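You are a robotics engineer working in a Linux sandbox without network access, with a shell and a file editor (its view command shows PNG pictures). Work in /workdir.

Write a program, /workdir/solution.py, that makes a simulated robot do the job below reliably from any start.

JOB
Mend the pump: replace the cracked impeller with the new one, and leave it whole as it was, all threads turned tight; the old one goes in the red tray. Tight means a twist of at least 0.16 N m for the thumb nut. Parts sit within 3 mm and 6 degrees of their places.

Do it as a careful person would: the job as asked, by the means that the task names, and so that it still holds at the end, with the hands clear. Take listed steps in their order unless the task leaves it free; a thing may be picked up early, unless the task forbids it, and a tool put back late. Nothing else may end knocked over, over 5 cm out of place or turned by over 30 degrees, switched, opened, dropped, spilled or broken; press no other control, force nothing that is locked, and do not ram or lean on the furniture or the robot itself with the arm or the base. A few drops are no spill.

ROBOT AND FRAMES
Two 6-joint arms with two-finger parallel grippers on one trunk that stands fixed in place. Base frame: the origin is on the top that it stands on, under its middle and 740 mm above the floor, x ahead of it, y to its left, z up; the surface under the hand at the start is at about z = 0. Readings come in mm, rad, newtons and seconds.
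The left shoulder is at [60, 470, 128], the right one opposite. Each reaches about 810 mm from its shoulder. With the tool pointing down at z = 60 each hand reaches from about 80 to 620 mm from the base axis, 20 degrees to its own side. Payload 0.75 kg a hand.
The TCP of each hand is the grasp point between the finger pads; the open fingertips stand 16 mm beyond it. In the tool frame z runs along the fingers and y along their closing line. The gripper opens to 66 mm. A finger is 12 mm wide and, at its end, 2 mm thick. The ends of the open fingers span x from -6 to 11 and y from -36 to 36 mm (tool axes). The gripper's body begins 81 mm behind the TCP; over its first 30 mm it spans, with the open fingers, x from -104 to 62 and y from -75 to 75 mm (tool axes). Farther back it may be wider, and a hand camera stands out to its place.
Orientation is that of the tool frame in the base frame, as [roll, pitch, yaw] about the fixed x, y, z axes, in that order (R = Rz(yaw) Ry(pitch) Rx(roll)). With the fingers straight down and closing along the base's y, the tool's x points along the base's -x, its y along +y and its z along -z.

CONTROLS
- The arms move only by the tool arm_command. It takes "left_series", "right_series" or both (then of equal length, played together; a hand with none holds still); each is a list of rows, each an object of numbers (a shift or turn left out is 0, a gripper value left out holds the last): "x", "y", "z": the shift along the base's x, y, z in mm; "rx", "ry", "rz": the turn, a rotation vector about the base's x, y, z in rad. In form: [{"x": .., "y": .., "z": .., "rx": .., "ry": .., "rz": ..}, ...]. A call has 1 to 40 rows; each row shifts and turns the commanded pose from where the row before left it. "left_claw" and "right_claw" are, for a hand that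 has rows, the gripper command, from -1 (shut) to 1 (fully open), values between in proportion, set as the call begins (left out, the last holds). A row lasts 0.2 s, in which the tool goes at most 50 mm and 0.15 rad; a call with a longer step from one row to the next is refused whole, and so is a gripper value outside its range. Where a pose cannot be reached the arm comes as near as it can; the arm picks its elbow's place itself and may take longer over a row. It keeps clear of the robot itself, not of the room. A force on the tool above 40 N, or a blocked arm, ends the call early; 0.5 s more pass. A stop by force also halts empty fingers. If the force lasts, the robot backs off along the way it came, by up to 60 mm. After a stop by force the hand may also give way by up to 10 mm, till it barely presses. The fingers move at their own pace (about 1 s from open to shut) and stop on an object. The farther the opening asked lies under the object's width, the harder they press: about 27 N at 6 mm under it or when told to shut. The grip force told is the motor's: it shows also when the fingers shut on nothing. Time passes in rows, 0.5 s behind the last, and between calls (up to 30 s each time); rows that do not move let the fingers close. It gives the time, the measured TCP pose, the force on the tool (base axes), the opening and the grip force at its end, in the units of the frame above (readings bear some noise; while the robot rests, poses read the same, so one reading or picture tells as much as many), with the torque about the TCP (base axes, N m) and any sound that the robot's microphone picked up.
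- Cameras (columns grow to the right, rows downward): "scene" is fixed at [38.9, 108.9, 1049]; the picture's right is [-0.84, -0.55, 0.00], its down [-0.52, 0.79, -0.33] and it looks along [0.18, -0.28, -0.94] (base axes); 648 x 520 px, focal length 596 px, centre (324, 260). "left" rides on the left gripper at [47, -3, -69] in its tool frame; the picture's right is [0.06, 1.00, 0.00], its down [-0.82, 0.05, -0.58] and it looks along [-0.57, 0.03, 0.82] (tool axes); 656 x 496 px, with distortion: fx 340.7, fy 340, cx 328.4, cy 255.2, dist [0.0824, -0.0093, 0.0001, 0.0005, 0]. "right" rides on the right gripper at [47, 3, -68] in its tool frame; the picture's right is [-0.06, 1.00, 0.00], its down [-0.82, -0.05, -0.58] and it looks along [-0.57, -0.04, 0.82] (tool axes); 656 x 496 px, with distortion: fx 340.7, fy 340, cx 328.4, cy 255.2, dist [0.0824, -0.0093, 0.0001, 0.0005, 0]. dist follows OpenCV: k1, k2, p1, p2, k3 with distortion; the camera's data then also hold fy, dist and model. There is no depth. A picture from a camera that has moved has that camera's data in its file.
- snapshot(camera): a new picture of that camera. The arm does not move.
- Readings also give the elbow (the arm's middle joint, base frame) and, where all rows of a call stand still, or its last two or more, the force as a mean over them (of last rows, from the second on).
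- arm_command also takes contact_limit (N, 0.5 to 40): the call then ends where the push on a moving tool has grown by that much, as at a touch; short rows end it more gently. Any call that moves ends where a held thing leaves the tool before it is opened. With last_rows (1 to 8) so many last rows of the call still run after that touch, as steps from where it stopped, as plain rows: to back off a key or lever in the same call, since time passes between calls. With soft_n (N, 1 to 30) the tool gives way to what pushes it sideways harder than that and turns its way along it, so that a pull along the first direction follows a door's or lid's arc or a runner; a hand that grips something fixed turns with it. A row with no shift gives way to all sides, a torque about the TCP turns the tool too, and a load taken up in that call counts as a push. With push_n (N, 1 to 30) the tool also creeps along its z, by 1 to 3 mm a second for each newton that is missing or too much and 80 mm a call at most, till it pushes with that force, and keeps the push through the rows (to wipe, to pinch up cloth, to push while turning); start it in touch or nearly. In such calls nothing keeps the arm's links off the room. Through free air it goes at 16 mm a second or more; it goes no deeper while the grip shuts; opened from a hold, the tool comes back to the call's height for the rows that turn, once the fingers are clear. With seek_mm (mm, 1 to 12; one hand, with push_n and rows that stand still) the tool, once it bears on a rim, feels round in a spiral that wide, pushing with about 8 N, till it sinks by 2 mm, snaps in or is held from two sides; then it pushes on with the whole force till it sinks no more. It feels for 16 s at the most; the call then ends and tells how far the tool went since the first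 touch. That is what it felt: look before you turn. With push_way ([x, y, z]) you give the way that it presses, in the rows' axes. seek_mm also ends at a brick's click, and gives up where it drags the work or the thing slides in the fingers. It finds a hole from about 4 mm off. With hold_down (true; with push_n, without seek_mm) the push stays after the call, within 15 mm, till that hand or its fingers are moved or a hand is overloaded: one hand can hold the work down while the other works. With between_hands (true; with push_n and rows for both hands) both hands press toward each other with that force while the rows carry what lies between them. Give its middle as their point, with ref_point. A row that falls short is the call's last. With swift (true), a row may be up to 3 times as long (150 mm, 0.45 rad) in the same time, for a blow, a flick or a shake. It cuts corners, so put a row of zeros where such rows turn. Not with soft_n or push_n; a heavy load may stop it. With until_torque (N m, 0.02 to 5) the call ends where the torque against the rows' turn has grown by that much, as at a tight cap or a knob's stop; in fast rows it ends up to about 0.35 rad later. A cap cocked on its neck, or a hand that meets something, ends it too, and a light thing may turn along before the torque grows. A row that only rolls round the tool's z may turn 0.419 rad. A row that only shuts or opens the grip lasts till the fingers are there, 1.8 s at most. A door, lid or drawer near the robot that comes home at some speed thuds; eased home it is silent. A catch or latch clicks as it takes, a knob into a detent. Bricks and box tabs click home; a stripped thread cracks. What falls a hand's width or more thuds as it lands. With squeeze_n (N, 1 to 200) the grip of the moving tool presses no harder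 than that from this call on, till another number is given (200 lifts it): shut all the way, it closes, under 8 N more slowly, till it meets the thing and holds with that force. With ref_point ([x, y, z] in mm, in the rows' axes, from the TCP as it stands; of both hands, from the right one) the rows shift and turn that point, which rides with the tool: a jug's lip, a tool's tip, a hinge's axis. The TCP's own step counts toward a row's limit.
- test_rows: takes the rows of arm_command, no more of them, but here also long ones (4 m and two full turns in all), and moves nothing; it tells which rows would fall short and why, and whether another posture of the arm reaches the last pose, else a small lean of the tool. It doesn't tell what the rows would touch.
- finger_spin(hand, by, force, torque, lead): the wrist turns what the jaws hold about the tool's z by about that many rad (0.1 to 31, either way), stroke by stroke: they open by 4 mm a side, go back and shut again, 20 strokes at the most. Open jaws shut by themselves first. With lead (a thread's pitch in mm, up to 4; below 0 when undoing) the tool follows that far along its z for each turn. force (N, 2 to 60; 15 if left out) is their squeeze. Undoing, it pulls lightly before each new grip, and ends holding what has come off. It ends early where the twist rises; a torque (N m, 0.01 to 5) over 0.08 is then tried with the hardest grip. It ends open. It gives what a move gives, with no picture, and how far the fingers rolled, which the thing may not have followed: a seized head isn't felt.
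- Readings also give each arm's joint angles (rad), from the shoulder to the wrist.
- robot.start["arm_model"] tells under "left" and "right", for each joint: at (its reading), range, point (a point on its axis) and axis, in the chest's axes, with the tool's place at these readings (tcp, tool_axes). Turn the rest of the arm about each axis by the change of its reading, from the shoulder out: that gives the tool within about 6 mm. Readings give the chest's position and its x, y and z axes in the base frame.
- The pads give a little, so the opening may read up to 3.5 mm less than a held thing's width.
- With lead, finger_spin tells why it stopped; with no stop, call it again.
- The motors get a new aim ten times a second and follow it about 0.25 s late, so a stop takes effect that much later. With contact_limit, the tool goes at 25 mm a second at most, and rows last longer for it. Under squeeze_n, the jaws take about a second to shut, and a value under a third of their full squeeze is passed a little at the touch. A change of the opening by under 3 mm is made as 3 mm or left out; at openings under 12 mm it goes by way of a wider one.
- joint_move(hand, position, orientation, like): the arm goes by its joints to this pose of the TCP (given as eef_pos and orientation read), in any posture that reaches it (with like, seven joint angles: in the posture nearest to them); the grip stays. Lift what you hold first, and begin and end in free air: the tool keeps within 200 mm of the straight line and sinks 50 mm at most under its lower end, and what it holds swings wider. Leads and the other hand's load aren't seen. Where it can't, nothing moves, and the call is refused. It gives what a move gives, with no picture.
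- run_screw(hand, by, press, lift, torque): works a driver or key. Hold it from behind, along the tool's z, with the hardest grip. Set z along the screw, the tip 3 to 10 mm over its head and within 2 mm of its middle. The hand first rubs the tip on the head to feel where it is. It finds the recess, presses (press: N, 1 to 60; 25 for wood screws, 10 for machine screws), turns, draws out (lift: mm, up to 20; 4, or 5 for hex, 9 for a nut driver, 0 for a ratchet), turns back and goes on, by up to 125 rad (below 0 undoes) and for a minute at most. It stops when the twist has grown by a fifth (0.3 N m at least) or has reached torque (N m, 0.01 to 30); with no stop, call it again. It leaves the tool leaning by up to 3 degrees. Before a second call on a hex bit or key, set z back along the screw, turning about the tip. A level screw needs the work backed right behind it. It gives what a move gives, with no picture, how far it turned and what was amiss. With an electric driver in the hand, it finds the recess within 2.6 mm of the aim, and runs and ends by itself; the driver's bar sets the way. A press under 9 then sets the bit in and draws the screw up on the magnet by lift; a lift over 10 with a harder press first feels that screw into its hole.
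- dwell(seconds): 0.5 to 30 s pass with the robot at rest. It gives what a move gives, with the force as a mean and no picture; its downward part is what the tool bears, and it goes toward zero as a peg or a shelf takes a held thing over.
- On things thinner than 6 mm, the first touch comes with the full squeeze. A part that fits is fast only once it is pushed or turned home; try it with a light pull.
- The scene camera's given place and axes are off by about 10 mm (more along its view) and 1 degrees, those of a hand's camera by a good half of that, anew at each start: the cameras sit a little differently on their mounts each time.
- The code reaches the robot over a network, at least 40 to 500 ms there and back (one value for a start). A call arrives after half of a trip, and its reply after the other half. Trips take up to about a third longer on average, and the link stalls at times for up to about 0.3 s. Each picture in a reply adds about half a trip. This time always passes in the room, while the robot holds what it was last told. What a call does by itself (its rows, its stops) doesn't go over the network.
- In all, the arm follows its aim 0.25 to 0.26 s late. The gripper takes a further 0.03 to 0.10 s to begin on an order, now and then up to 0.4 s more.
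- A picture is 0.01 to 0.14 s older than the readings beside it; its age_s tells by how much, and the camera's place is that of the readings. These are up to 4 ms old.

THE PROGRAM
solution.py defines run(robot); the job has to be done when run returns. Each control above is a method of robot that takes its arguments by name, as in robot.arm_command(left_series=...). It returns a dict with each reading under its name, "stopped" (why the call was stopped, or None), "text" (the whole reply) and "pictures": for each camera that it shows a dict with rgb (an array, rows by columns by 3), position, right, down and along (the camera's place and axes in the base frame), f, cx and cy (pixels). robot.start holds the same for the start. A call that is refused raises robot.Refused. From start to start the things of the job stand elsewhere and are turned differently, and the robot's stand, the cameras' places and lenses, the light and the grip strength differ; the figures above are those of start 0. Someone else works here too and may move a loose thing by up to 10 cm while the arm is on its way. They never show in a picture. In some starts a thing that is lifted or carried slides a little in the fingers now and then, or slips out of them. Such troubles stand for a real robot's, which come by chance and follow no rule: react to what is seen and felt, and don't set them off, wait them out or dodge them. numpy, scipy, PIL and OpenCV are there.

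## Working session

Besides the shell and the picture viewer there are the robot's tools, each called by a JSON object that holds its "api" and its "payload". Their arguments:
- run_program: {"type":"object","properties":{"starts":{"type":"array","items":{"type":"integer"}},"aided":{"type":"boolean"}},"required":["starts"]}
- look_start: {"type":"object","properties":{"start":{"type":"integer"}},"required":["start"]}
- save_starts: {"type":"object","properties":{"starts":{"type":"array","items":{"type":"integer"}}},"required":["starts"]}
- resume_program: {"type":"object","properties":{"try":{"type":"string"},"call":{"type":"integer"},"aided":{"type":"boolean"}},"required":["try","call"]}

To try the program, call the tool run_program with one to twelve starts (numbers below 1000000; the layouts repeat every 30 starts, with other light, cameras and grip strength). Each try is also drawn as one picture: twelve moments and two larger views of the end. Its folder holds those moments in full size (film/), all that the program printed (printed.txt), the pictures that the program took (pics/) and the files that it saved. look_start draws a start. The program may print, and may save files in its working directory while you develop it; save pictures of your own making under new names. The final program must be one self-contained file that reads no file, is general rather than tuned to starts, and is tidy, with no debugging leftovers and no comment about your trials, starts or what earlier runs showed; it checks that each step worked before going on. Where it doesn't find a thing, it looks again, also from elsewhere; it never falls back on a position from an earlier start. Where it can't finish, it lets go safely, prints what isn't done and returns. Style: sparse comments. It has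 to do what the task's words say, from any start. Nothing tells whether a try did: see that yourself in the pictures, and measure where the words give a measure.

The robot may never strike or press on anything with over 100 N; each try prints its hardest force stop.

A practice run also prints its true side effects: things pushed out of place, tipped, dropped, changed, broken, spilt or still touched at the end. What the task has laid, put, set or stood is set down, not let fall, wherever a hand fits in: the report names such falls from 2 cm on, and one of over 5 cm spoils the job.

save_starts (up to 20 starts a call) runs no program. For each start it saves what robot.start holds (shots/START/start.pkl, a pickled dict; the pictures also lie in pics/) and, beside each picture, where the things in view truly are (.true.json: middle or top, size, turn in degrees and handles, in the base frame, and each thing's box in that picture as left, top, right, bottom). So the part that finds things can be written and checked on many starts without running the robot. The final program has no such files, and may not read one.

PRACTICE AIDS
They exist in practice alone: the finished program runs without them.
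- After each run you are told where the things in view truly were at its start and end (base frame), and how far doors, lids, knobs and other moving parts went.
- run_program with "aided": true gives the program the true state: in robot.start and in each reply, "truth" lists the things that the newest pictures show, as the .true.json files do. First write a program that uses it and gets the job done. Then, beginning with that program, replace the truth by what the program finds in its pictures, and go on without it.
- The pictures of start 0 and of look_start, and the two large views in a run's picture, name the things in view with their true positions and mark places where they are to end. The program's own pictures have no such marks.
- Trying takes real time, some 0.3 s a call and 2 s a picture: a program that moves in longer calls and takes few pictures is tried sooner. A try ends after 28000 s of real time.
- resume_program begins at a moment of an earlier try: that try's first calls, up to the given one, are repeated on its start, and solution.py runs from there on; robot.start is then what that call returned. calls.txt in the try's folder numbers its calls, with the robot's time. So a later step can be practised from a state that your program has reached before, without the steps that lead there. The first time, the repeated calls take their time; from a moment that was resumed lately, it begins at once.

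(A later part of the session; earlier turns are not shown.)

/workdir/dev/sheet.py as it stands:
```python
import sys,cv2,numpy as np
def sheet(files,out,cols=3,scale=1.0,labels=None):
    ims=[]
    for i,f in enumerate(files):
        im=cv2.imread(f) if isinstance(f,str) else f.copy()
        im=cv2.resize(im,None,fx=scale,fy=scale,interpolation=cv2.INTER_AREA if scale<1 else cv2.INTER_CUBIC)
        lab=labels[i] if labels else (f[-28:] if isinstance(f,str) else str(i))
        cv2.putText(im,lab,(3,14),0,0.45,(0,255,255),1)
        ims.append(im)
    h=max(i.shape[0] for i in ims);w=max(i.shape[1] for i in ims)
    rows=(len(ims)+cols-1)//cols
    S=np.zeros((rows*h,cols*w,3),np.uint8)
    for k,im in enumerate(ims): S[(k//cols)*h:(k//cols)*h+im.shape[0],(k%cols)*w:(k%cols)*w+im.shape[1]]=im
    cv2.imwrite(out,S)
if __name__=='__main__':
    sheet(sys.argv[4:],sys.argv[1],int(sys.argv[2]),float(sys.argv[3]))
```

{"api": "run_program", "payload": {"starts": [198,199,200,201,202,203,204,205,206,207,208,209]}}

```text
start 198: the program ran to its end; ended at 845 s after 509 calls; force stops 0; side effects: none; picture: runs/069_start198/film.png
truly, at the start (base frame, mm): drain pump middle [185.0, 94.0, 49.0], turned -104.0 degrees; new impeller middle [202.0, 284.0, 20.0], turned 173.0 degrees; pump cover middle [180.0, 96.0, 100.0], turned -104.0 degrees; shaft cap middle [180.0, 96.0, 96.0], turned -104.0 degrees; thumb nut middle [193.0, 146.0, 93.0], turned -104.0 degrees; thumb nut middle [167.0, 45.0, 93.0], turned -104.0 degrees; red tray top [184.0, -216.0, 4.0], turned -80.0 degrees; small red t-shirt middle [396.0, 254.0, 11.0], its own corners (two of the hem, then the upper outer ends) [[505.0, 281.0, 12.0], [505.0, 207.0, 8.0], [426.0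, 188.0, 9.0], [424.0, 319.0, 11.0]], the middle of its top edge [508.0, 259.0, 8.0], 27% lying open; spares tray middle [202.0, 284.0, 7.0], turned -97.0 degrees; pump leaflet middle [550.0, -120.0, 133.0], turned -90.0 degrees; red tray middle [184.0, -216.0, 7.0], turned -80.0 degrees
truly, at the end (base frame, mm): drain pump middle [184.0, 94.0, 49.0], turned -104.0 degrees; pump cover middle [180.0, 95.0, 100.0], turned -103.0 degrees; shaft cap middle [179.0, 95.0, 96.0], turned -104.0 degrees; thumb nut middle [191.0, 145.0, 93.0], turned -146.0 degrees; thumb nut middle [167.0, 44.0, 93.0], turned 150.0 degrees; cracked impeller middle [184.0, -216.0, 20.0], turned -117.0 degrees; red tray top [184.0, -215.0, 4.0], turned -80.0 degrees; spares tray middle [202.0, 284.0, 7.0], turned -97.0 degrees; red tray middle [184.0, -215.0, 7.0], turned -80.0 degrees; small red t-shirt middle [396.0, 254.0, 11.0], its own corners (two of the hem, then the upper outer ends) [[505.0, 281.0, 12.0], [505.0, 207.0, 8.0], [426.0, 188.0, 9.0], [424.0, 319.0, 11.0]], the middle of its top edge [508.0, 259.0, 8.0], 27% lying open
Trouble: the left arm was stopped.
Trouble: the left arm was stopped.
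Trouble: the left arm was stopped.
Thumb nut tightened with 0.37 N m.
Thumb nut tightened with 0.37 N m.

start 199: the program ran to its end; ended at 733 s after 411 calls; force stops 0; side effects: none; picture: runs/069_start199/film.png
truly, at the start (base frame, mm): drain pump middle [178.0, 49.0, 49.0], turned -118.0 degrees; new impeller middle [260.0, 273.0, 20.0], turned -180.0 degrees; pump cover middle [174.0, 51.0, 100.0], turned -118.0 degrees; shaft cap middle [174.0, 51.0, 96.0], turned -118.0 degrees; thumb nut middle [199.0, 97.0, 93.0], turned -118.0 degrees; thumb nut middle [149.0, 5.0, 93.0], turned -118.0 degrees; red tray top [252.0, -230.0, 4.0], turned -67.0 degrees; red tray middle [252.0, -230.0, 7.0], turned -67.0 degrees; small red t-shirt middle [446.0, 204.0, 11.0], its own corners (two of the hem, then the upper outer ends) [[555.0, 231.0, 12.0], [555.0, 157.0, 8.0], [476.0, 138.0, 9.0], [474.0, 269.0, 11.0]], the middle of its top edge [558.0, 209.0, 8.0], 27% lying open; spares tray middle [260.0, 273.0, 7.0], turned -90.0 degrees; pump leaflet middle [599.0, -164.0, 133.0], turned -90.0 degrees
truly, at the end (base frame, mm): drain pump middle [173.0, 49.0, 49.0], turned -118.0 degrees; pump cover middle [168.0, 52.0, 100.0], turned -118.0 degrees; shaft cap middle [168.0, 52.0, 96.0], turned -71.0 degrees; thumb nut middle [192.0, 98.0, 93.0], turned 135.0 degrees; thumb nut middle [144.0, 6.0, 93.0], turned 135.0 degrees; cracked impeller middle [252.0, -231.0, 20.0], turned -147.0 degrees; red tray top [252.0, -230.0, 4.0], turned -67.0 degrees; spares tray middle [260.0, 273.0, 7.0], turned -90.0 degrees; red tray middle [252.0, -230.0, 7.0], turned -67.0 degrees; small red t-shirt middle [446.0, 204.0, 11.0], its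 own corners (two of the hem, then the upper outer ends) [[555.0, 231.0, 12.0], [555.0, 157.0, 8.0], [476.0, 138.0, 9.0], [474.0, 269.0, 11.0]], the middle of its top edge [558.0, 209.0, 8.0], 27% lying open
Thumb nut tightened with 0.43 N m.
Thumb nut tightened with 0.42 N m.

start 200: the program ran to its end; ended at 773 s after 420 calls; force stops 0; side effects: none; picture: runs/069_start200/film.png
truly, at the start (base frame, mm): drain pump middle [179.0, -48.0, 49.0], turned -54.0 degrees; new impeller middle [165.0, 200.0, 20.0], turned -178.0 degrees; pump cover middle [175.0, -51.0, 100.0], turned -54.0 degrees; thumb nut middle [144.0, -9.0, 93.0], turned -54.0 degrees; thumb nut middle [206.0, -93.0, 93.0], turned -54.0 degrees; red tray top [118.0, -222.0, 4.0], turned -96.0 degrees; pump leaflet middle [506.0, -182.0, 133.0], turned -90.0 degrees; small red t-shirt middle [346.0, 204.0, 11.0], its own corners (two of the hem, then the upper outer ends) [[455.0, 231.0, 12.0], [455.0, 157.0, 8.0], [376.0, 138.0, 9.0], [374.0, 269.0, 11.0]], the middle of its top edge [458.0, 209.0, 8.0], 27% lying open; red tray middle [118.0, -222.0, 7.0], turned -96.0 degrees; spares tray middle [165.0, 200.0, 7.0], turned -88.0 degrees
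truly, at the end (base frame, mm): drain pump middle [177.0, -47.0, 49.0], turned -56.0 degrees; pump cover middle [173.0, -50.0, 100.0], turned -56.0 degrees; thumb nut middle [144.0, -7.0, 93.0], turned -160.0 degrees; thumb nut middle [201.0, -93.0, 93.0], turned -164.0 degrees; cracked impeller middle [117.0, -222.0, 20.0], turned -55.0 degrees; red tray top [118.0, -222.0, 4.0], turned -96.0 degrees; spares tray middle [165.0, 200.0, 7.0], turned -88.0 degrees; small red t-shirt middle [346.0, 204.0, 11.0], its own corners (two of the hem, then the upper outer ends) [[455.0, 231.0, 12.0], [455.0, 157.0, 8.0], [376.0, 138.0, 9.0], [374.0, 269.0, 11.0]], the middle of its top edge [458.0, 209.0, 8.0], 27% lying open; red tray middle [118.0, -222.0, 7.0], turned -96.0 degrees; pump leaflet middle [506.0, -182.0, 133.0], turned -90.0 degrees
Thumb nut tightened with 0.34 N m.
Thumb nut tightened with 0.34 N m.

start 201: the program ran to its end; ended at 743 s after 474 calls; force stops 0; side effects: none; picture: runs/069_start201/film.png
truly, at the start (base frame, mm): drain pump middle [253.0, 43.0, 49.0], turned -89.0 degrees; new impeller middle [218.0, 284.0, 20.0], turned -175.0 degrees; pump cover middle [248.0, 43.0, 100.0], turned -89.0 degrees; thumb nut middle [247.0, 95.0, 93.0], turned -89.0 degrees; thumb nut middle [249.0, -9.0, 93.0], turned -89.0 degrees; red tray top [244.0, -216.0, 4.0], turned -112.0 degrees; red tray middle [244.0, -216.0, 7.0], turned -112.0 degrees; small red t-shirt middle [446.0, 254.0, 11.0], its own corners (two of the hem, then the upper outer ends) [[555.0, 281.0, 12.0], [555.0, 207.0, 8.0], [476.0, 188.0, 9.0], [474.0, 319.0, 11.0]], the middle of its top edge [558.0, 259.0, 8.0], 27% lying open; spares tray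 middle [218.0, 284.0, 7.0], turned -85.0 degrees; pump leaflet middle [600.0, -120.0, 133.0], turned -90.0 degrees
truly, at the end (base frame, mm): drain pump middle [259.0, 46.0, 49.0], turned -88.0 degrees; pump cover middle [255.0, 47.0, 100.0], turned -88.0 degrees; thumb nut middle [252.0, 98.0, 93.0], turned 170.0 degrees; thumb nut middle [256.0, -6.0, 93.0], turned 168.0 degrees; cracked impeller middle [248.0, -216.0, 20.0], turned -104.0 degrees; red tray top [244.0, -216.0, 4.0], turned -112.0 degrees; spares tray middle [218.0, 284.0, 7.0], turned -85.0 degrees; red tray middle [244.0, -216.0, 7.0], turned -112.0 degrees; small red t-shirt middle [446.0, 254.0, 11.0], its own corners (two of the hem, then the upper outer ends) [[555.0, 281.0, 12.0], [555.0, 207.0, 8.0], [476.0, 188.0, 9.0], [474.0, 319.0, 11.0]], the middle of its top edge [558.0, 259.0, 8.0], 27% lying open
Thumb nut tightened with 0.37 N m.
Thumb nut tightened with 0.32 N m.

start 202: the program ran to its end; ended at 823 s after 414 calls; force stops 0; side effects: none; picture: runs/069_start202/film.png
truly, at the start (base frame, mm): drain pump middle [164.0, 93.0, 49.0], turned -93.0 degrees; new impeller middle [240.0, 336.0, 20.0], turned 165.0 degrees; pump cover middle [159.0, 94.0, 100.0], turned -93.0 degrees; shaft cap middle [159.0, 94.0, 96.0], turned -93.0 degrees; thumb nut middle [162.0, 145.0, 93.0], turned -93.0 degrees; thumb nut middle [155.0, 42.0, 93.0], turned -93.0 degrees; red tray top [262.0, -207.0, 4.0], turned -79.0 degrees; red tray middle [262.0, -207.0, 7.0], turned -79.0 degrees; pump leaflet middle [601.0, -122.0, 133.0], turned -89.0 degrees; small red t-shirt middle [446.0, 254.0, 11.0], its own corners (two of the hem, then the upper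 outer ends) [[555.0, 281.0, 12.0], [555.0, 207.0, 8.0], [476.0, 188.0, 9.0], [474.0, 319.0, 11.0]], the middle of its top edge [558.0, 259.0, 8.0], 27% lying open; spares tray middle [240.0, 336.0, 7.0], turned -105.0 degrees
truly, at the end (base frame, mm): drain pump middle [159.0, 89.0, 49.0], turned -91.0 degrees; pump cover middle [154.0, 90.0, 100.0], turned -91.0 degrees; shaft cap middle [154.0, 89.0, 96.0], turned -93.0 degrees; thumb nut middle [155.0, 141.0, 93.0], turned 161.0 degrees; thumb nut middle [152.0, 37.0, 93.0], turned 153.0 degrees; cracked impeller middle [261.0, -206.0, 20.0], turned -107.0 degrees; red tray top [262.0, -207.0, 4.0], turned -79.0 degrees; spares tray middle [240.0, 336.0, 7.0], turned -105.0 degrees; red tray middle [262.0, -207.0, 7.0], turned -79.0 degrees; small red t-shirt middle [446.0, 254.0, 11.0], its own corners (two of the hem, then the upper outer ends) [[555.0, 281.0, 12.0], [555.0, 207.0, 8.0], [476.0, 188.0, 9.0], [474.0, 319.0, 11.0]], the middle of its top edge [558.0, 259.0, 8.0], 27% lying open
Thumb nut tightened with 0.31 N m.
Thumb nut tightened with 0.35 N m.

start 203: the program ran to its end; ended at 684 s after 447 calls; force stops 0; side effects: none; picture: runs/069_start203/film.png
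truly, at the start (base frame, mm): drain pump middle [197.0, -71.0, 49.0], turned 69.0 degrees; new impeller middle [95.0, -285.0, 20.0], turned -11.0 degrees; pump cover middle [202.0, -73.0, 100.0], turned 69.0 degrees; shaft cap middle [202.0, -73.0, 96.0], turned 69.0 degrees; thumb nut middle [183.0, -122.0, 93.0], turned 69.0 degrees; thumb nut middle [220.0, -25.0, 93.0], turned 69.0 degrees; red tray top [68.0, 156.0, 4.0], turned 82.0 degrees; red tray middle [68.0, 156.0, 7.0], turned 82.0 degrees; spares tray middle [95.0, -285.0, 7.0], turned 79.0 degrees
truly, at the end (base frame, mm): drain pump middle [203.0, -74.0, 49.0], turned 70.0 degrees; new impeller middle [208.0, -75.0, 73.0], turned -50.0 degrees; pump cover middle [208.0, -76.0, 100.0], turned 70.0 degrees; shaft cap middle [208.0, -76.0, 96.0], turned 71.0 degrees; thumb nut middle [190.0, -125.0, 93.0], turned -42.0 degrees; thumb nut middle [225.0, -27.0, 93.0], turned -33.0 degrees; cracked impeller middle [71.0, 159.0, 20.0], turned 61.0 degrees; red tray top [68.0, 156.0, 4.0], turned 82.0 degrees; spares tray middle [95.0, -285.0, 7.0], turned 79.0 degrees; red tray middle [68.0, 156.0, 7.0], turned 82.0 degrees
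Thumb nut tightened with 0.41 N m.
Thumb nut tightened with 0.32 N m.

start 204: the program ran to its end; ended at 766 s after 420 calls; force stops 0; side effects: none; picture: runs/069_start204/film.png
truly, at the start (base frame, mm): drain pump middle [171.0, 94.0, 49.0], turned -54.0 degrees; new impeller middle [179.0, 280.0, 20.0], turned 161.0 degrees; pump cover middle [166.0, 91.0, 100.0], turned -54.0 degrees; shaft cap middle [166.0, 91.0, 96.0], turned -54.0 degrees; thumb nut middle [136.0, 133.0, 93.0], turned -54.0 degrees; thumb nut middle [197.0, 49.0, 93.0], turned -54.0 degrees; red tray top [225.0, -221.0, 4.0], turned -81.0 degrees; small red t-shirt middle [396.0, 254.0, 11.0], its own corners (two of the hem, then the upper outer ends) [[505.0, 281.0, 12.0], [505.0, 207.0, 8.0], [426.0, 188.0, 9.0], [424.0, 319.0, 11.0]], the middle of its top edge [508.0, 259.0, 8.0], 27% lying open; spares tray middle [179.0, 280.0, 7.0], turned -109.0 degrees; pump leaflet middle [550.0, -120.0, 133.0], turned -90.0 degrees; red tray middle [225.0, -221.0, 7.0], turned -81.0 degrees
truly, at the end (base frame, mm): drain pump middle [171.0, 91.0, 49.0], turned -52.0 degrees; new impeller middle [167.0, 88.0, 73.0], turned 129.0 degrees; pump cover middle [168.0, 87.0, 100.0], turned -52.0 degrees; shaft cap middle [167.0, 87.0, 96.0], turned -47.0 degrees; thumb nut middle [134.0, 128.0, 93.0], turned 119.0 degrees; thumb nut middle [199.0, 46.0, 93.0], turned -152.0 degrees; cracked impeller middle [226.0, -218.0, 20.0], turned -76.0 degrees; red tray top [225.0, -221.0, 4.0], turned -81.0 degrees; spares tray middle [179.0, 280.0, 7.0], turned -109.0 degrees; red tray middle [225.0, -221.0, 7.0], turned -81.0 degrees; small red t-shirt middle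 [396.0, 254.0, 11.0], its own corners (two of the hem, then the upper outer ends) [[505.0, 281.0, 12.0], [505.0, 207.0, 8.0], [426.0, 188.0, 9.0], [424.0, 319.0, 11.0]], the middle of its top edge [508.0, 259.0, 8.0], 27% lying open
Trouble: the shaft cap is not where it was.
Thumb nut tightened with 0.31 N m.
Thumb nut tightened with 0.31 N m.

start 205: the program ran to its end; ended at 736 s after 471 calls; force stops 0; side effects: none; picture: runs/069_start205/film.png
truly, at the start (base frame, mm): drain pump middle [309.0, 40.0, 49.0], turned -93.0 degrees; new impeller middle [272.0, 253.0, 20.0], turned -175.0 degrees; pump cover middle [304.0, 40.0, 100.0], turned -93.0 degrees; thumb nut middle [307.0, 92.0, 93.0], turned -93.0 degrees; thumb nut middle [301.0, -12.0, 93.0], turned -93.0 degrees; red tray top [279.0, -134.0, 4.0], turned -67.0 degrees; red tray middle [279.0, -134.0, 7.0], turned -67.0 degrees; spares tray middle [272.0, 253.0, 7.0], turned -85.0 degrees; small red t-shirt middle [446.0, 254.0, 11.0], its own corners (two of the hem, then the upper outer ends) [[555.0, 281.0, 12.0], [555.0, 207.0, 8.0], [476.0, 188.0, 9.0], [474.0, 319.0, 11.0]], the middle of its top edge [558.0, 259.0, 8.0], 27% lying open; pump leaflet middle [600.0, -120.0, 133.0], turned -90.0 degrees
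truly, at the end (base frame, mm): drain pump middle [314.0, 40.0, 49.0], turned -89.0 degrees; pump cover middle [309.0, 41.0, 100.0], turned -89.0 degrees; thumb nut middle [308.0, 92.0, 93.0], turned 167.0 degrees; thumb nut middle [310.0, -12.0, 93.0], turned 157.0 degrees; cracked impeller middle [278.0, -136.0, 20.0], turned -101.0 degrees; red tray top [279.0, -134.0, 4.0], turned -67.0 degrees; spares tray middle [272.0, 253.0, 7.0], turned -85.0 degrees; small red t-shirt middle [446.0, 254.0, 11.0], its own corners (two of the hem, then the upper outer ends) [[555.0, 281.0, 12.0], [555.0, 207.0, 8.0], [476.0, 188.0, 9.0], [474.0, 319.0, 11.0]], the middle of its top edge [558.0, 259.0, 8.0], 27% lying open; red tray middle [279.0, -134.0, 7.0], turned -67.0 degrees
Thumb nut tightened with 0.37 N m.
Thumb nut tightened with 0.37 N m.

start 206: the program ran to its end; ended at 729 s after 466 calls; force stops 0; side effects: none; picture: runs/069_start206/film.png
truly, at the start (base frame, mm): drain pump middle [166.0, -40.0, 49.0], turned -103.0 degrees; new impeller middle [68.0, 243.0, 20.0], turned 176.0 degrees; pump cover middle [161.0, -39.0, 100.0], turned -103.0 degrees; shaft cap middle [161.0, -39.0, 96.0], turned -103.0 degrees; thumb nut middle [172.0, 12.0, 93.0], turned -103.0 degrees; thumb nut middle [149.0, -89.0, 93.0], turned -103.0 degrees; red tray top [81.0, -256.0, 4.0], turned -108.0 degrees; small red t-shirt middle [296.0, 204.0, 11.0], its own corners (two of the hem, then the upper outer ends) [[405.0, 231.0, 12.0], [405.0, 157.0, 8.0], [326.0, 138.0, 9.0], [324.0, 269.0, 11.0]], the middle of its top edge [408.0, 209.0, 8.0], 27% lying open; pump leaflet middle [450.0, -170.0, 133.0], turned -90.0 degrees; spares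 tray middle [68.0, 243.0, 7.0], turned -94.0 degrees; red tray middle [81.0, -256.0, 7.0], turned -108.0 degrees
truly, at the end (base frame, mm): drain pump middle [171.0, -37.0, 49.0], turned -107.0 degrees; pump cover middle [166.0, -35.0, 100.0], turned -107.0 degrees; shaft cap middle [166.0, -36.0, 96.0], turned -92.0 degrees; thumb nut middle [181.0, 14.0, 93.0], turned 152.0 degrees; thumb nut middle [151.0, -86.0, 93.0], turned 152.0 degrees; cracked impeller middle [80.0, -256.0, 20.0], turned -94.0 degrees; red tray top [81.0, -256.0, 4.0], turned -108.0 degrees; red tray middle [81.0, -256.0, 7.0], turned -108.0 degrees; small red t-shirt middle [296.0, 204.0, 11.0], its own corners (two of the hem, then the upper outer ends) [[405.0, 231.0, 12.0], [405.0, 157.0, 8.0], [326.0, 138.0, 9.0], [324.0, 269.0, 11.0]], the middle of its top edge [408.0, 209.0, 8.0], 27% lying open; spares tray middle [68.0, 243.0, 7.0], turned -94.0 degrees; pump leaflet middle [450.0, -170.0, 133.0], turned -90.0 degrees
Trouble: the hand does not get round the new impeller.
Thumb nut tightened with 0.38 N m.
Thumb nut tightened with 0.35 N m.

start 207: the program ran to its end; ended at 691 s after 412 calls; force stops 0; side effects: none; picture: runs/069_start207/film.png
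truly, at the start (base frame, mm): drain pump middle [171.0, 101.0, 49.0], turned -117.0 degrees; new impeller middle [218.0, 284.0, 20.0], turned 172.0 degrees; pump cover middle [166.0, 103.0, 100.0], turned -117.0 degrees; thumb nut middle [189.0, 150.0, 93.0], turned -117.0 degrees; thumb nut middle [143.0, 57.0, 93.0], turned -117.0 degrees; red tray top [174.0, -192.0, 4.0], turned -122.0 degrees; small red t-shirt middle [396.0, 254.0, 11.0], its own corners (two of the hem, then the upper outer ends) [[505.0, 281.0, 12.0], [505.0, 207.0, 8.0], [426.0, 188.0, 9.0], [424.0, 319.0, 11.0]], the middle of its top edge [508.0, 259.0, 8.0], 27% lying open; spares tray middle [218.0, 284.0, 7.0], turned -98.0 degrees; red tray middle [174.0, -192.0, 7.0], turned -122.0 degrees; pump leaflet middle [549.0, -154.0, 133.0], turned -90.0 degrees
truly, at the end (base frame, mm): drain pump middle [172.0, 101.0, 49.0], turned -116.0 degrees; pump cover middle [167.0, 103.0, 100.0], turned -117.0 degrees; thumb nut middle [190.0, 150.0, 93.0], turned 146.0 degrees; thumb nut middle [144.0, 56.0, 93.0], turned 130.0 degrees; cracked impeller middle [171.0, -193.0, 20.0], turned -134.0 degrees; red tray top [174.0, -192.0, 4.0], turned -122.0 degrees; spares tray middle [218.0, 284.0, 7.0], turned -98.0 degrees; red tray middle [174.0, -192.0, 7.0], turned -122.0 degrees; small red t-shirt middle [396.0, 254.0, 11.0], its own corners (two of the hem, then the upper outer ends) [[505.0, 281.0, 12.0], [505.0, 207.0, 8.0], [426.0, 188.0, 9.0], [424.0, 319.0, 11.0]], the middle of its top edge [508.0, 259.0, 8.0], 27% lying open
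Thumb nut tightened with 0.33 N m.
Thumb nut tightened with 0.39 N m.

start 208: the program ran to its end; ended at 829 s after 434 calls; force stops 0; side effects: none; picture: runs/069_start208/film.png
truly, at the start (base frame, mm): drain pump middle [305.0, 57.0, 49.0], turned -86.0 degrees; new impeller middle [182.0, 283.0, 20.0], turned 150.0 degrees; pump cover middle [299.0, 57.0, 100.0], turned -86.0 degrees; thumb nut middle [296.0, 108.0, 93.0], turned -86.0 degrees; thumb nut middle [303.0, 5.0, 93.0], turned -86.0 degrees; red tray top [179.0, -167.0, 4.0], turned -111.0 degrees; small red t-shirt middle [396.0, 254.0, 11.0], its own corners (two of the hem, then the upper outer ends) [[505.0, 281.0, 12.0], [505.0, 207.0, 8.0], [426.0, 188.0, 9.0], [424.0, 319.0, 11.0]], the middle of its top edge [508.0, 259.0, 8.0], 27% lying open; pump leaflet middle [550.0, -209.0, 133.0], turned -89.0 degrees; red tray middle [179.0, -167.0, 7.0], turned -111.0 degrees; spares tray middle [182.0, 283.0, 7.0], turned -120.0 degrees
truly, at the end (base frame, mm): drain pump middle [300.0, 54.0, 49.0], turned -82.0 degrees; pump cover middle [295.0, 53.0, 100.0], turned -82.0 degrees; shaft cap middle [295.0, 53.0, 96.0], turned -82.0 degrees; thumb nut middle [287.0, 105.0, 93.0], turned 167.0 degrees; thumb nut middle [302.0, 2.0, 93.0], turned 175.0 degrees; cracked impeller middle [175.0, -166.0, 20.0], turned -85.0 degrees; red tray top [179.0, -166.0, 4.0], turned -111.0 degrees; spares tray middle [182.0, 283.0, 7.0], turned -120.0 degrees; small red t-shirt middle [396.0, 254.0, 11.0], its own corners (two of the hem, then the upper outer ends) [[505.0, 281.0, 12.0], [505.0, 207.0, 8.0], [426.0, 188.0, 9.0], [424.0, 319.0, 11.0]], the middle of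 its top edge [508.0, 259.0, 8.0], 27% lying open; red tray middle [179.0, -166.0, 7.0], turned -111.0 degrees; pump leaflet middle [550.0, -209.0, 133.0], turned -89.0 degrees
Thumb nut tightened with 0.37 N m.
Thumb nut tightened with 0.35 N m.

start 209: the program ran to its end; ended at 692 s after 424 calls; force stops 0; side effects: none; picture: runs/069_start209/film.png
truly, at the start (base frame, mm): drain pump middle [180.0, -11.0, 49.0], turned 91.0 degrees; new impeller middle [84.0, -296.0, 20.0], turned 1.0 degrees; pump cover middle [185.0, -11.0, 100.0], turned 91.0 degrees; shaft cap middle [185.0, -11.0, 96.0], turned 91.0 degrees; thumb nut middle [186.0, -63.0, 93.0], turned 91.0 degrees; thumb nut middle [184.0, 41.0, 93.0], turned 91.0 degrees; red tray top [73.0, 228.0, 4.0], turned 115.0 degrees; red tray middle [73.0, 228.0, 7.0], turned 115.0 degrees; spares tray middle [84.0, -296.0, 7.0], turned 91.0 degrees
truly, at the end (base frame, mm): drain pump middle [182.0, -9.0, 49.0], turned 93.0 degrees; pump cover middle [186.0, -8.0, 100.0], turned 93.0 degrees; shaft cap middle [187.0, -8.0, 96.0], turned 93.0 degrees; thumb nut middle [190.0, -60.0, 93.0], turned -10.0 degrees; thumb nut middle [185.0, 44.0, 93.0], turned -36.0 degrees; cracked impeller middle [75.0, 231.0, 20.0], turned 80.0 degrees; red tray top [73.0, 228.0, 4.0], turned 115.0 degrees; spares tray middle [84.0, -296.0, 7.0], turned 91.0 degrees; red tray middle [73.0, 228.0, 7.0], turned 115.0 degrees
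Thumb nut tightened with 0.40 N m.
Thumb nut tightened with 0.32 N m.
```

```bash
cd /workdir; cmp solution.py dev/solution_069.py && echo same; wc solution.py; ls runs | tail -15; cat dev/pv.py
```

```text
same
 1719  9937 81708 solution.py
068_start187
068_start190
068_start195
069_start198
069_start199
069_start200
069_start201
069_start202
069_start203
069_start204
069_start205
069_start206
069_start207
069_start208
069_start209
# sheet of the pictures of a clean run: pv.py run cols scale lo-hi (call numbers)
import sys,glob,os,cv2,re
from sheet import sheet
d=glob.glob('/workdir/runs/%03d_start%s'%(int(sys.argv[1].split('.')[0]),sys.argv[1].split('.')[1]))[0]
calls=[int(l.split()[0]) for l in open(d+'/calls.txt') if 'snapshot' in l]
F=sorted(glob.glob(d+'/pics/*.png'),key=lambda f:int(os.path.basename(f).split('_')[0]))[-len(calls):]
lo,hi=map(int,sys.argv[4].split('-')); s=float(sys.argv[3])
sel=[(n,f) for n,f in zip(calls,F) if lo<=n<=hi]
sheet([cv2.resize(cv2.imread(f),(int(656*s),int(496*s)),interpolation=cv2.INTER_AREA) for n,f in sel],'/workdir/dev/a.png',int(sys.argv[2]),1,[str(n) for n,f in sel])
```

```bash
cd /workdir; cat solution.py | sed -n 1,420p
```

```text
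"""Replace the pump's cracked impeller.

Poses are 4x4 matrices in mm. Things are located by fitting their outlines to the edges in a
picture; every grasp and fit is aimed by the hand camera and checked afterwards.
"""
import itertools
import re
from contextlib import suppress
from functools import cached_property

import cv2
import numpy as np
from scipy.spatial.transform import Rotation


class Trouble(Exception):
    """A step did not work out."""


# ---------------------------------------------------------------- geometry

UP = np.array([0., 0., 1.])
DOWN = np.diag([-1., 1., -1.])


def turn(vector):
    return Rotation.from_rotvec(vector).as_matrix()


def rz(angle):
    return turn(UP * angle)


def pose(p=(0, 0, 0), R=np.eye(3)):
    T = np.eye(4)
    T[:3, :3], T[:3, 3] = R, p
    return T


def inv(T):
    return pose(-T[:3, :3].T @ T[:3, 3], T[:3, :3].T)


def apply(T, points):
    return np.asarray(points, float) @ T[:3, :3].T + T[:3, 3]


def raised(T, dz):
    return pose(UP * dz) @ T


def gap(A, B):
    return np.r_[A[:3, 3] - B[:3, 3], Rotation.from_matrix(A[:3, :3] @ B[:3, :3].T).as_rotvec()]


def apart(A, B):
    return np.hypot(*(A - B)[:2, 3])


def unit(v):
    return v / np.maximum(np.linalg.norm(v, axis=-1, keepdims=True), 1e-9)


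def swing(a, b):
    """The least rotation that takes direction a to direction b."""
    axis = np.cross(a, b)
    return turn(unit(axis) * np.arctan2(np.linalg.norm(axis), np.dot(a, b)))


def tilt(T):
    return np.arccos(np.clip(T[2, 2], -1, 1))


def yaw(T):
    R = swing(T[:3, 2], UP) @ T[:3, :3]
    return np.arctan2(R[1, 0], R[0, 0])


def upright(T):
    return pose(T[:3, 3], rz(yaw(T)))


def wrap(angle):
    return (angle + np.pi) % (2 * np.pi) - np.pi


# ---------------------------------------------------------------- shapes

def ring(r, x=0., n=32):
    a = np.arange(n) * 2 * np.pi / n
    r *= 1 + (n > 12) * (np.pi / n) ** 2 / 3
    return np.c_[x + r * np.cos(a), r * np.sin(a)]


def rect(x0, x1, y0, y1):
    return np.array([[x0, y0], [x1, y0], [x1, y1], [x0, y1]], float)


def lozenge(big, small, d):
    a = np.arccos((big - small) / d)
    end, side = np.linspace(-a, a, 11), np.linspace(a, np.pi - a, 7)
    half = np.r_[np.c_[d + small * np.cos(end), small * np.sin(end)], big * np.c_[np.cos(side), np.sin(side)]]
    return np.r_[half, -half]


class Solid:
    """A convex prism.

    edges: b, t, s for its bottom, top and side edges where they form the silhouette, in capitals
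    for creases too. dark: 1 if it is darker than what lies behind it, -1 if brighter.
    """

    def __init__(self, polygon, z0, z1, edges='bts', dark=0, top=None, hides=True):
        n = len(polygon)
        i = np.arange(n)
        j = (i + 1) % n
        V = np.r_[np.c_[polygon, np.full(n, z0)], np.c_[polygon if top is None else top, np.full(n, z1)]]
        self.corners, self.dark, self.hides = V, dark, hides
        self.normals = np.r_[unit(np.cross(V[j] - V[i], V[i + n] - V[i])), [-UP, UP]]
        self.depths = (self.normals * V[np.r_[i, 0, n]]).sum(1)
        kinds = dict(b=(i, j, i, i * 0 + n), t=(i + n, j + n, i, i * 0 + n + 1), s=(i, i + n, i, (i - 1) % n))
        self.edges = np.concatenate([np.c_[np.transpose(kinds[k.lower()]), np.full(n, k.isupper())] for k in edges])

    def moved(self, T):
        new = object.__new__(Solid)
        normals = self.normals @ T[:3, :3].T
        vars(new).update(vars(self), corners=apply(T, self.corners), normals=normals,
                         depths=self.depths + normals @ T[:3, 3])
        return new


def moved(shape, T):
    return [solid.moved(T) for solid in shape]


def blank(shape):
    """The same shape without edges: it only hides what is behind it."""
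    shape = moved(shape, pose())
    for solid in shape:
        solid.edges = solid.edges[:0]
    return shape


def circle(r, z, dark=0, x=0.):
    return Solid(ring(r, x), z - .05, z, 'T', dark, hides=False)


def bore(r):
    return circle(r, 0, 1).moved(pose(R=DOWN))


def fingers(opening, length=41.3):
    shape = []
    for side in (-1, 1):
        def section(back):
            y = sorted(side * (opening / 2 + np.array([.1007 * back, 1.62 + .446 * back])))
            return rect(-1.8 - .362 * back, 8.15 + .201 * back, *y)
        shape.append(Solid(section(length), 16 - length, 16, 'ts', 1, top=section(0)))
    return shape


STUD_X, STUD_TOP, SHAFT_TOP = 52., 91.5, 97.
THREAD = 6.2
PITCH = 1.

PUMP = [Solid(rect(-69.7, 69.7, -39.6, 39.6), 3, 6.8, 'bt'),
        Solid(rect(-31.7, 31.7, -25.9, 25.9), 11, 40.2, 'Ts'),
        Solid(rect(-20.8, 20.8, 25.9, 37.2), 11.7, 41.2),
        Solid(rect(-22, 22, -26.4, -25.9), 15.9, 35.3, hides=False),
        Solid(ring(26.8), 50.9, 71.8, 'bs'),
        Solid(ring(7.9, n=24), 20, 50, 's').moved(pose([8, 0, 63.1], turn([-np.pi / 2, 0, 0]))),
        circle(25.9, 72.2, 1), circle(24.5, 72.2, -1), circle(23.6, 72.1, 1),
        Solid(ring(2.65, n=16), 72, 95.8, 'ts'),
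        Solid(rect(-59, 59, -8.5, 8.5), 65.5, 71.3)]
for stud in (-STUD_X, STUD_X):
    PUMP += [Solid(ring(5.1, stud, 6), 4, 65.5, 's'), Solid(ring(2.95, stud, 16), 72, 90.6, 'ts')]
COVER = [Solid(lozenge(28.4, 9.4, STUD_X), 0, 6), Solid(ring(20.9), 6, 36.5, 'Ts'),
         Solid(ring(11.1), 36.5, 52, 's'), Solid(ring(11.6), 52.4, 54.4, 'ts'), circle(8.3, 56.3, 1),
         circle(3.7, 6.05, x=-STUD_X), circle(3.7, 6.05, x=STUD_X)]
NUT = [Solid(ring(7.6), 0, 19.7, 'bs', 1), Solid(ring(13.7), 19.7, 29, dark=1),
       Solid(ring(13.7), 29, 30.4, 'ts', 1, top=ring(13)), bore(3.2)]
CAP = [Solid(ring(7.5), 0, 13.2)]
IMPELLER = [Solid(ring(21), 0, 1.5), Solid(ring(7.15), 12, 30.4, 'Ts'), circle(3.27, 30.6, 1), bore(3.27)]
VANES = [Solid(rect(-20.6, 20.6, -1.1, 1.1), 1.5, 11.3, 'T').moved(pose(R=rz(k * np.pi / 3))) for k in range(3)]
TRAY = np.array([130., 120.])
TRAY_FLOOR = 4.


# ---------------------------------------------------------------- vision

CELL = 4.
GRID = np.stack(np.meshgrid(np.arange(-120, 560, CELL), np.arange(-520, 520, CELL), indexing='ij'), -1)


def far(T):
    return np.linalg.norm(GRID - T[:2, 3], axis=2)


def covers(mask, T):
    return mask[far(T) < CELL].any()


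def disc(radius):
    return cv2.getStructuringElement(cv2.MORPH_ELLIPSE, (2 * int(radius / CELL) + 1,) * 2)


def hidden(shape, eye, points, margin):
    out = np.zeros(len(points), bool)
    for solid in shape:
        if solid.hides:
            rate = (points - eye) @ solid.normals.T
            t = (solid.depths - margin - solid.normals @ eye) / np.where(abs(rate) < 1e-9, 1e-9, rate)
            out |= np.where(rate < 0, t, 0).max(1) < np.where(rate >= 0, t, 1).min(1).clip(max=1)
    return out


class Picture:
    """A camera picture. pose places the camera; screen holds what blocks its view, in camera axes."""

    def __init__(self, data):
        self.rgb = np.ascontiguousarray(data['rgb'][:, :, :3])
        self.size = np.array(self.rgb.shape[1::-1])
        self.focal = np.array([data['f'], data.get('fy', data['f'])])
        self.centre = np.array([data['cx'], data['cy']]) - .5
        self.dist = np.array(data.get('dist', np.zeros(5)), float)
        axes = np.column_stack([data['right'], data['down'], data['along']])
        self.pose = pose(data['position'], Rotation.from_matrix(axes).as_matrix())
        self.tone = np.log(cv2.GaussianBlur(self.rgb.astype(np.float32), (0, 0), .7) + 40)
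        self.screen = []
        self.maps = {}

    def project(self, points):
        z = np.maximum(points[..., 2], 1.)
        x, y = points[..., 0] / z, points[..., 1] / z
        k1, k2, p1, p2, k3 = self.dist
        r = np.minimum(x * x + y * y, 2.5)
        g = 1 + r * (k1 + r * (k2 + r * k3))
        return np.stack([x * g + 2 * p1 * x * y + p2 * (r + 2 * x * x),
                         y * g + p1 * (r + 2 * y * y) + 2 * p2 * x * y], -1) * self.focal + self.centre

    def shows(self, points, uv):
        return (points[..., 2] > 15) & (uv > 3).all(-1) & (uv < self.size - 4).all(-1)

    def sees(self, points):
        """Which of these points (camera axes) are in the picture and not behind the screen."""
        return self.shows(points, self.project(points)) & ~hidden(self.screen, np.zeros(3), points, -.5)

    def block(self, shape, T):
        self.screen += [solid for solid in moved(shape, inv(self.pose) @ T) if solid.corners[:, 2].min() > 15]

    def rays(self, uv):
        flat = (np.asarray(uv, float).reshape(-1, 1, 2) - self.centre) / self.focal
        flat = cv2.undistortPoints(flat, np.eye(3), self.dist).reshape(-1, 2)
        return np.c_[flat, np.ones(len(flat))]

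    def ground(self, uv, z):
        rays, eye = self.rays(uv) @ self.pose[:3, :3].T, self.pose[:3, 3]
        return eye + rays * (z - eye[2]) / np.minimum(rays[:, 2:], -.05)

    @staticmethod
    def sample(image, uv, how=cv2.INTER_LINEAR):
        return cv2.remap(image, uv.astype(np.float32), None, how, borderMode=cv2.BORDER_REPLICATE)

    @cached_property
    def slopes(self):
        gx, gy = (cv2.Sobel(self.tone, cv2.CV_32F, *d, scale=.125) for d in ((1, 0), (0, 1)))
        best = (gx * gx + gy * gy).argmax(2)[..., None]
        return np.take_along_axis(gx, best, 2)[..., 0], np.take_along_axis(gy, best, 2)[..., 0]

    @cached_property
    def colours(self):
        """Masks by colour, with the pale table as white."""
        log = np.log(cv2.GaussianBlur(self.rgb.astype(np.float32), (0, 0), 1) + 6)
        light = log.mean(2)
        paleness = light - 3 * np.maximum(np.ptp(log, axis=2) - .3, 0)
        r, g, b = np.moveaxis(log - np.median(log[paleness >= np.percentile(paleness, 70)], axis=0), 2, 0)
        light, hue = (r + g + b) / 3, np.hypot(r - g, g - b)
        smooth = cv2.blur(np.hypot(*self.slopes), (3, 3)) < .022
        masks = dict(red=(r - g > .4) & (r - g > 2 * (g - b)) & (light > -1.7),
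                     brown=(r - g > .15) & (g - b > .15) & (r - g < 2 * (g - b)) & (light < -.25),
                     blue=(b - r > .11) & (g - r > .01) & (b - g > .01) & ((light > -.9) | (b - r > .45)),
                     green=(g - r > .25) & (g - b > .2),
                     black=(light < -.65) & (hue < .3),
                     table=(hue < .13) & (light > -.85) & smooth)
        return {name: mask.astype(np.uint8) for name, mask in masks.items()}

    def silhouette(self, shape):
        mask = np.zeros(self.rgb.shape[:2], np.uint8)
        for solid in shape:
            points = np.r_[solid.corners, solid.corners[solid.edges[:, :2]].mean(1)]
            cv2.fillConvexPoly(mask, cv2.convexHull(self.project(points).astype(np.int32)), 1)
        return mask

    @property
    def unscreened(self):
        return cv2.erode(1 - self.silhouette(self.screen), np.ones((9, 9), np.uint8))

    def plan(self, colour, z=0.):
        """Seen from above: which cells of the grid are in view, and which of them have this colour."""
        points = apply(inv(self.pose), np.dstack([GRID, np.full(GRID.shape[:2], z)]))
        uv = self.project(points)
        seen = self.shows(points, uv) & (self.sample(self.unscreened, uv, cv2.INTER_NEAREST) > 0)
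        seen &= np.hypot(points[..., 0], points[..., 1]) < 1.4 * points[..., 2]
        return seen, seen & (self.sample(self.colours[colour] * np.float32(1), uv) > .6)

    def blobs(self, colour, z, least, most):
        """Places of the patches of one colour whose area, in mm2 across the line of sight, is in range."""
        mask = cv2.morphologyEx(self.colours[colour] & self.unscreened, cv2.MORPH_CLOSE, np.ones((3, 3), np.uint8))
        thin = int(2.5 * self.focal[0] / self.pose[2, 3])
        mask = cv2.morphologyEx(mask, cv2.MORPH_OPEN, np.ones((2 * thin + 1,) * 2, np.uint8))
        count, _, stats, middles = cv2.connectedComponentsWithStats(mask)
        if count < 2:
            return []
        places = self.ground(middles[1:], z)
        local = apply(inv(self.pose), places)
        areas = stats[1:, cv2.CC_STAT_AREA] * local[:, 2] ** 3 / np.linalg.norm(local, axis=1) / self.focal.prod()
        steep = np.hypot(*(places - self.pose[:3, 3])[:, :2].T) < 1.3 * self.pose[2, 3]
        return list(places[steep & (areas > least) & (areas < most) & (stats[1:, cv2.CC_STAT_AREA] > 12)])

    def share(self, colour, shape, T):
        """How much of a shape's silhouette has this colour."""
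        mask = self.silhouette(moved(shape, inv(self.pose) @ T)) & self.unscreened
        return (mask & self.colours[colour]).sum() / max(mask.sum(), 1)

    def brightness(self, points):
        return np.median(self.sample(self.tone, self.project(apply(inv(self.pose), points))[None])[..., 1])

    def clutter(self, points, shape):
        """The shares of these points that are seen against something other than table or shape, and unseen."""
        known = cv2.dilate(self.silhouette(moved(shape, inv(self.pose))), np.ones((15, 15), np.uint8))
        points = apply(inv(self.pose), points)[None]
        uv = self.project(points)
        seen = self.shows(points, uv) & (self.sample(self.unscreened & ~known, uv, cv2.INTER_NEAREST) > 0)
        return np.mean(seen & (self.sample(self.colours['table'], uv, cv2.INTER_NEAREST) == 0)), np.mean(~seen)

    def outline(self, shape, T, spacing=4.):
        """Visible edge points of a shape at T (camera axes): points, pixels, outward normals, contrast signs."""
        eye, rows = inv(T)[:3, 3], []
        for solid in (solid for solid in shape if len(solid.edges)):
            front = solid.normals @ eye > solid.depths
            a, b = front[solid.edges[:, 2]], front[solid.edges[:, 3]]
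            keep = (a != b) | (a & b & (solid.edges[:, 4] > 0))
            edges, rim = solid.edges[keep], (a != b)[keep]
            uv = self.project(apply(T, solid.corners))
            lengths = np.minimum(np.linalg.norm(uv[edges[:, 0]] - uv[edges[:, 1]], axis=1), 800)
            n = np.diff(np.floor(np.r_[0, np.cumsum(lengths)] / spacing + .5)).astype(int)
            e = np.repeat(np.arange(len(edges)), n)
            t = (np.arange(len(e)) - np.repeat(np.cumsum(n) - n, n) + .5) / n[e]
            A, B = solid.corners[edges[e, 0]], solid.corners[edges[e, 1]]
            rows.append(np.c_[A + (B - A) * t[:, None], B - A,
                              solid.normals[edges[e, 2]] + solid.normals[edges[e, 3]], rim[e] * solid.dark])
        rows = np.concatenate(rows)
        rows = rows[self.sees(apply(T, rows[:, :3]))]
        rows = rows[~hidden(shape, eye, rows[:, :3], .25)]
        uv = self.project(apply(T, rows[:, :3]))
        along = unit(self.project(apply(T, rows[:, :3] + .2 * unit(rows[:, 3:6]))) - uv)
        normals = along[:, ::-1] * [1, -1]
        outward = self.project(apply(T, rows[:, :3] + .2 * rows[:, 6:9])) - uv
        return rows[:, :3], uv, normals * np.where((outward * normals).sum(1) < 0, -1, 1)[:, None], rows[:, 9]

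    def edges_across(self, uv, normals, dark, reach):
        """Offsets and weights of the strongest few edges along each normal."""
        d = np.arange(-reach - 1, reach + 1.01, .5)
        line, along = uv[:, None] + d[:, None] * normals[:, None], (normals[:, ::-1] * [-1, 1])[:, None]
        profile = sum(self.sample(self.tone, line + k * along) for k in (-1.3, 0, 1.3)) / 3
        change = profile[:, 2:] - profile[:, :-2]
        light = change.mean(2)
        strength = np.hypot(light, 1.5 * np.linalg.norm(change - light[..., None], axis=2))
        strength[dark[:, None] * light < 0] = 0
        a, b, c = strength[:, :-2], strength[:, 1:-1], strength[:, 2:]
        peaks = np.where((b > a) & (b >= c) & (b > .012), b, 0)
        offsets = np.where(peaks > 0, d[2:-2] + .25 * (a - c) / np.minimum(a - 2 * b + c, -1e-9), 0)
        best = np.argsort(-peaks, 1)[:, :4]
        peaks = np.take_along_axis(peaks, best, 1)
        weights = peaks ** 2 / (peaks ** 2 + .04 ** 2) * np.sqrt(peaks / np.maximum(peaks[:, :1], 1e-9))
        return np.take_along_axis(offsets, best, 1), weights

    def fit(self, shape, T, spread, pivot, reaches=(10, 6, 4, 3)):
        """Refine T to the edges; spread is how far it may shift and turn in the axes of pivot.

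        Returns the share of the outline that found an edge, and the pose.
        """
        start, back, x = inv(self.pose) @ T @ pivot, inv(pivot), np.zeros(6)
        stiffness, probes = 1 / np.array(spread, float) ** 2, np.diag([.05, .05, .05, 1e-3, 1e-3, 1e-3])

        def placed(x):
            return start @ pose(x[:3], turn(x[3:])) @ back

        for reach in reaches:
            points, uv, normals, dark = self.outline(shape, placed(x))
            if len(points) < 12:
                return 0., T
            offsets, weights = self.edges_across(uv, normals, dark, reach)
            x0 = x
            J = np.column_stack([((self.project(apply(placed(x0 + h), points)) - uv) * normals).sum(1) / h.sum()
                                 for h in probes])
            for width in np.geomspace(.45 * reach, max(.15 * reach, .6), 8):
                misses = offsets - (J @ (x - x0))[:, None]
                votes = weights * np.exp(-.5 * (misses / width) ** 2)
                total = votes.sum(1)
                trust = total / (total + .15) / (6 * width ** 2)
                miss = (votes * misses).sum(1) / (total + 1e-9)
                x = x + np.linalg.solve(J.T @ (J * trust[:, None]) + np.diag(stiffness),
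                                        J.T @ (trust * miss) - stiffness * x)
        return float(np.mean(total > .25)), self.pose @ placed(x)

    def edge_maps(self, cell):
        if cell not in self.maps:
            gx, gy = self.slopes
            size = np.hypot(gx, gy) + 1e-6
            strength, (w, h), maps = size ** 2 / (size ** 2 + .025 ** 2), self.size // cell, []
            for a in np.arange(16) * np.pi / 8:
                match = np.maximum((gx * np.cos(a) + gy * np.sin(a)) / size, 0).astype(np.float32)
                edge = cv2.dilate(strength * cv2.pow(match, 8), np.ones((cell + 1, cell + 1), np.uint8))
                edge = cv2.resize(edge[:h * cell, :w * cell], (w, h), interpolation=cv2.INTER_AREA)
                maps.append(cv2.GaussianBlur(edge, (0, 0), .7))
            maps += [np.maximum(maps[k], maps[k + 8]) for k in range(8)]
            self.maps[cell] = np.array([m - .6 * cv2.blur(m, (9, 9)) for m in maps])
        return self.maps[cell]
```

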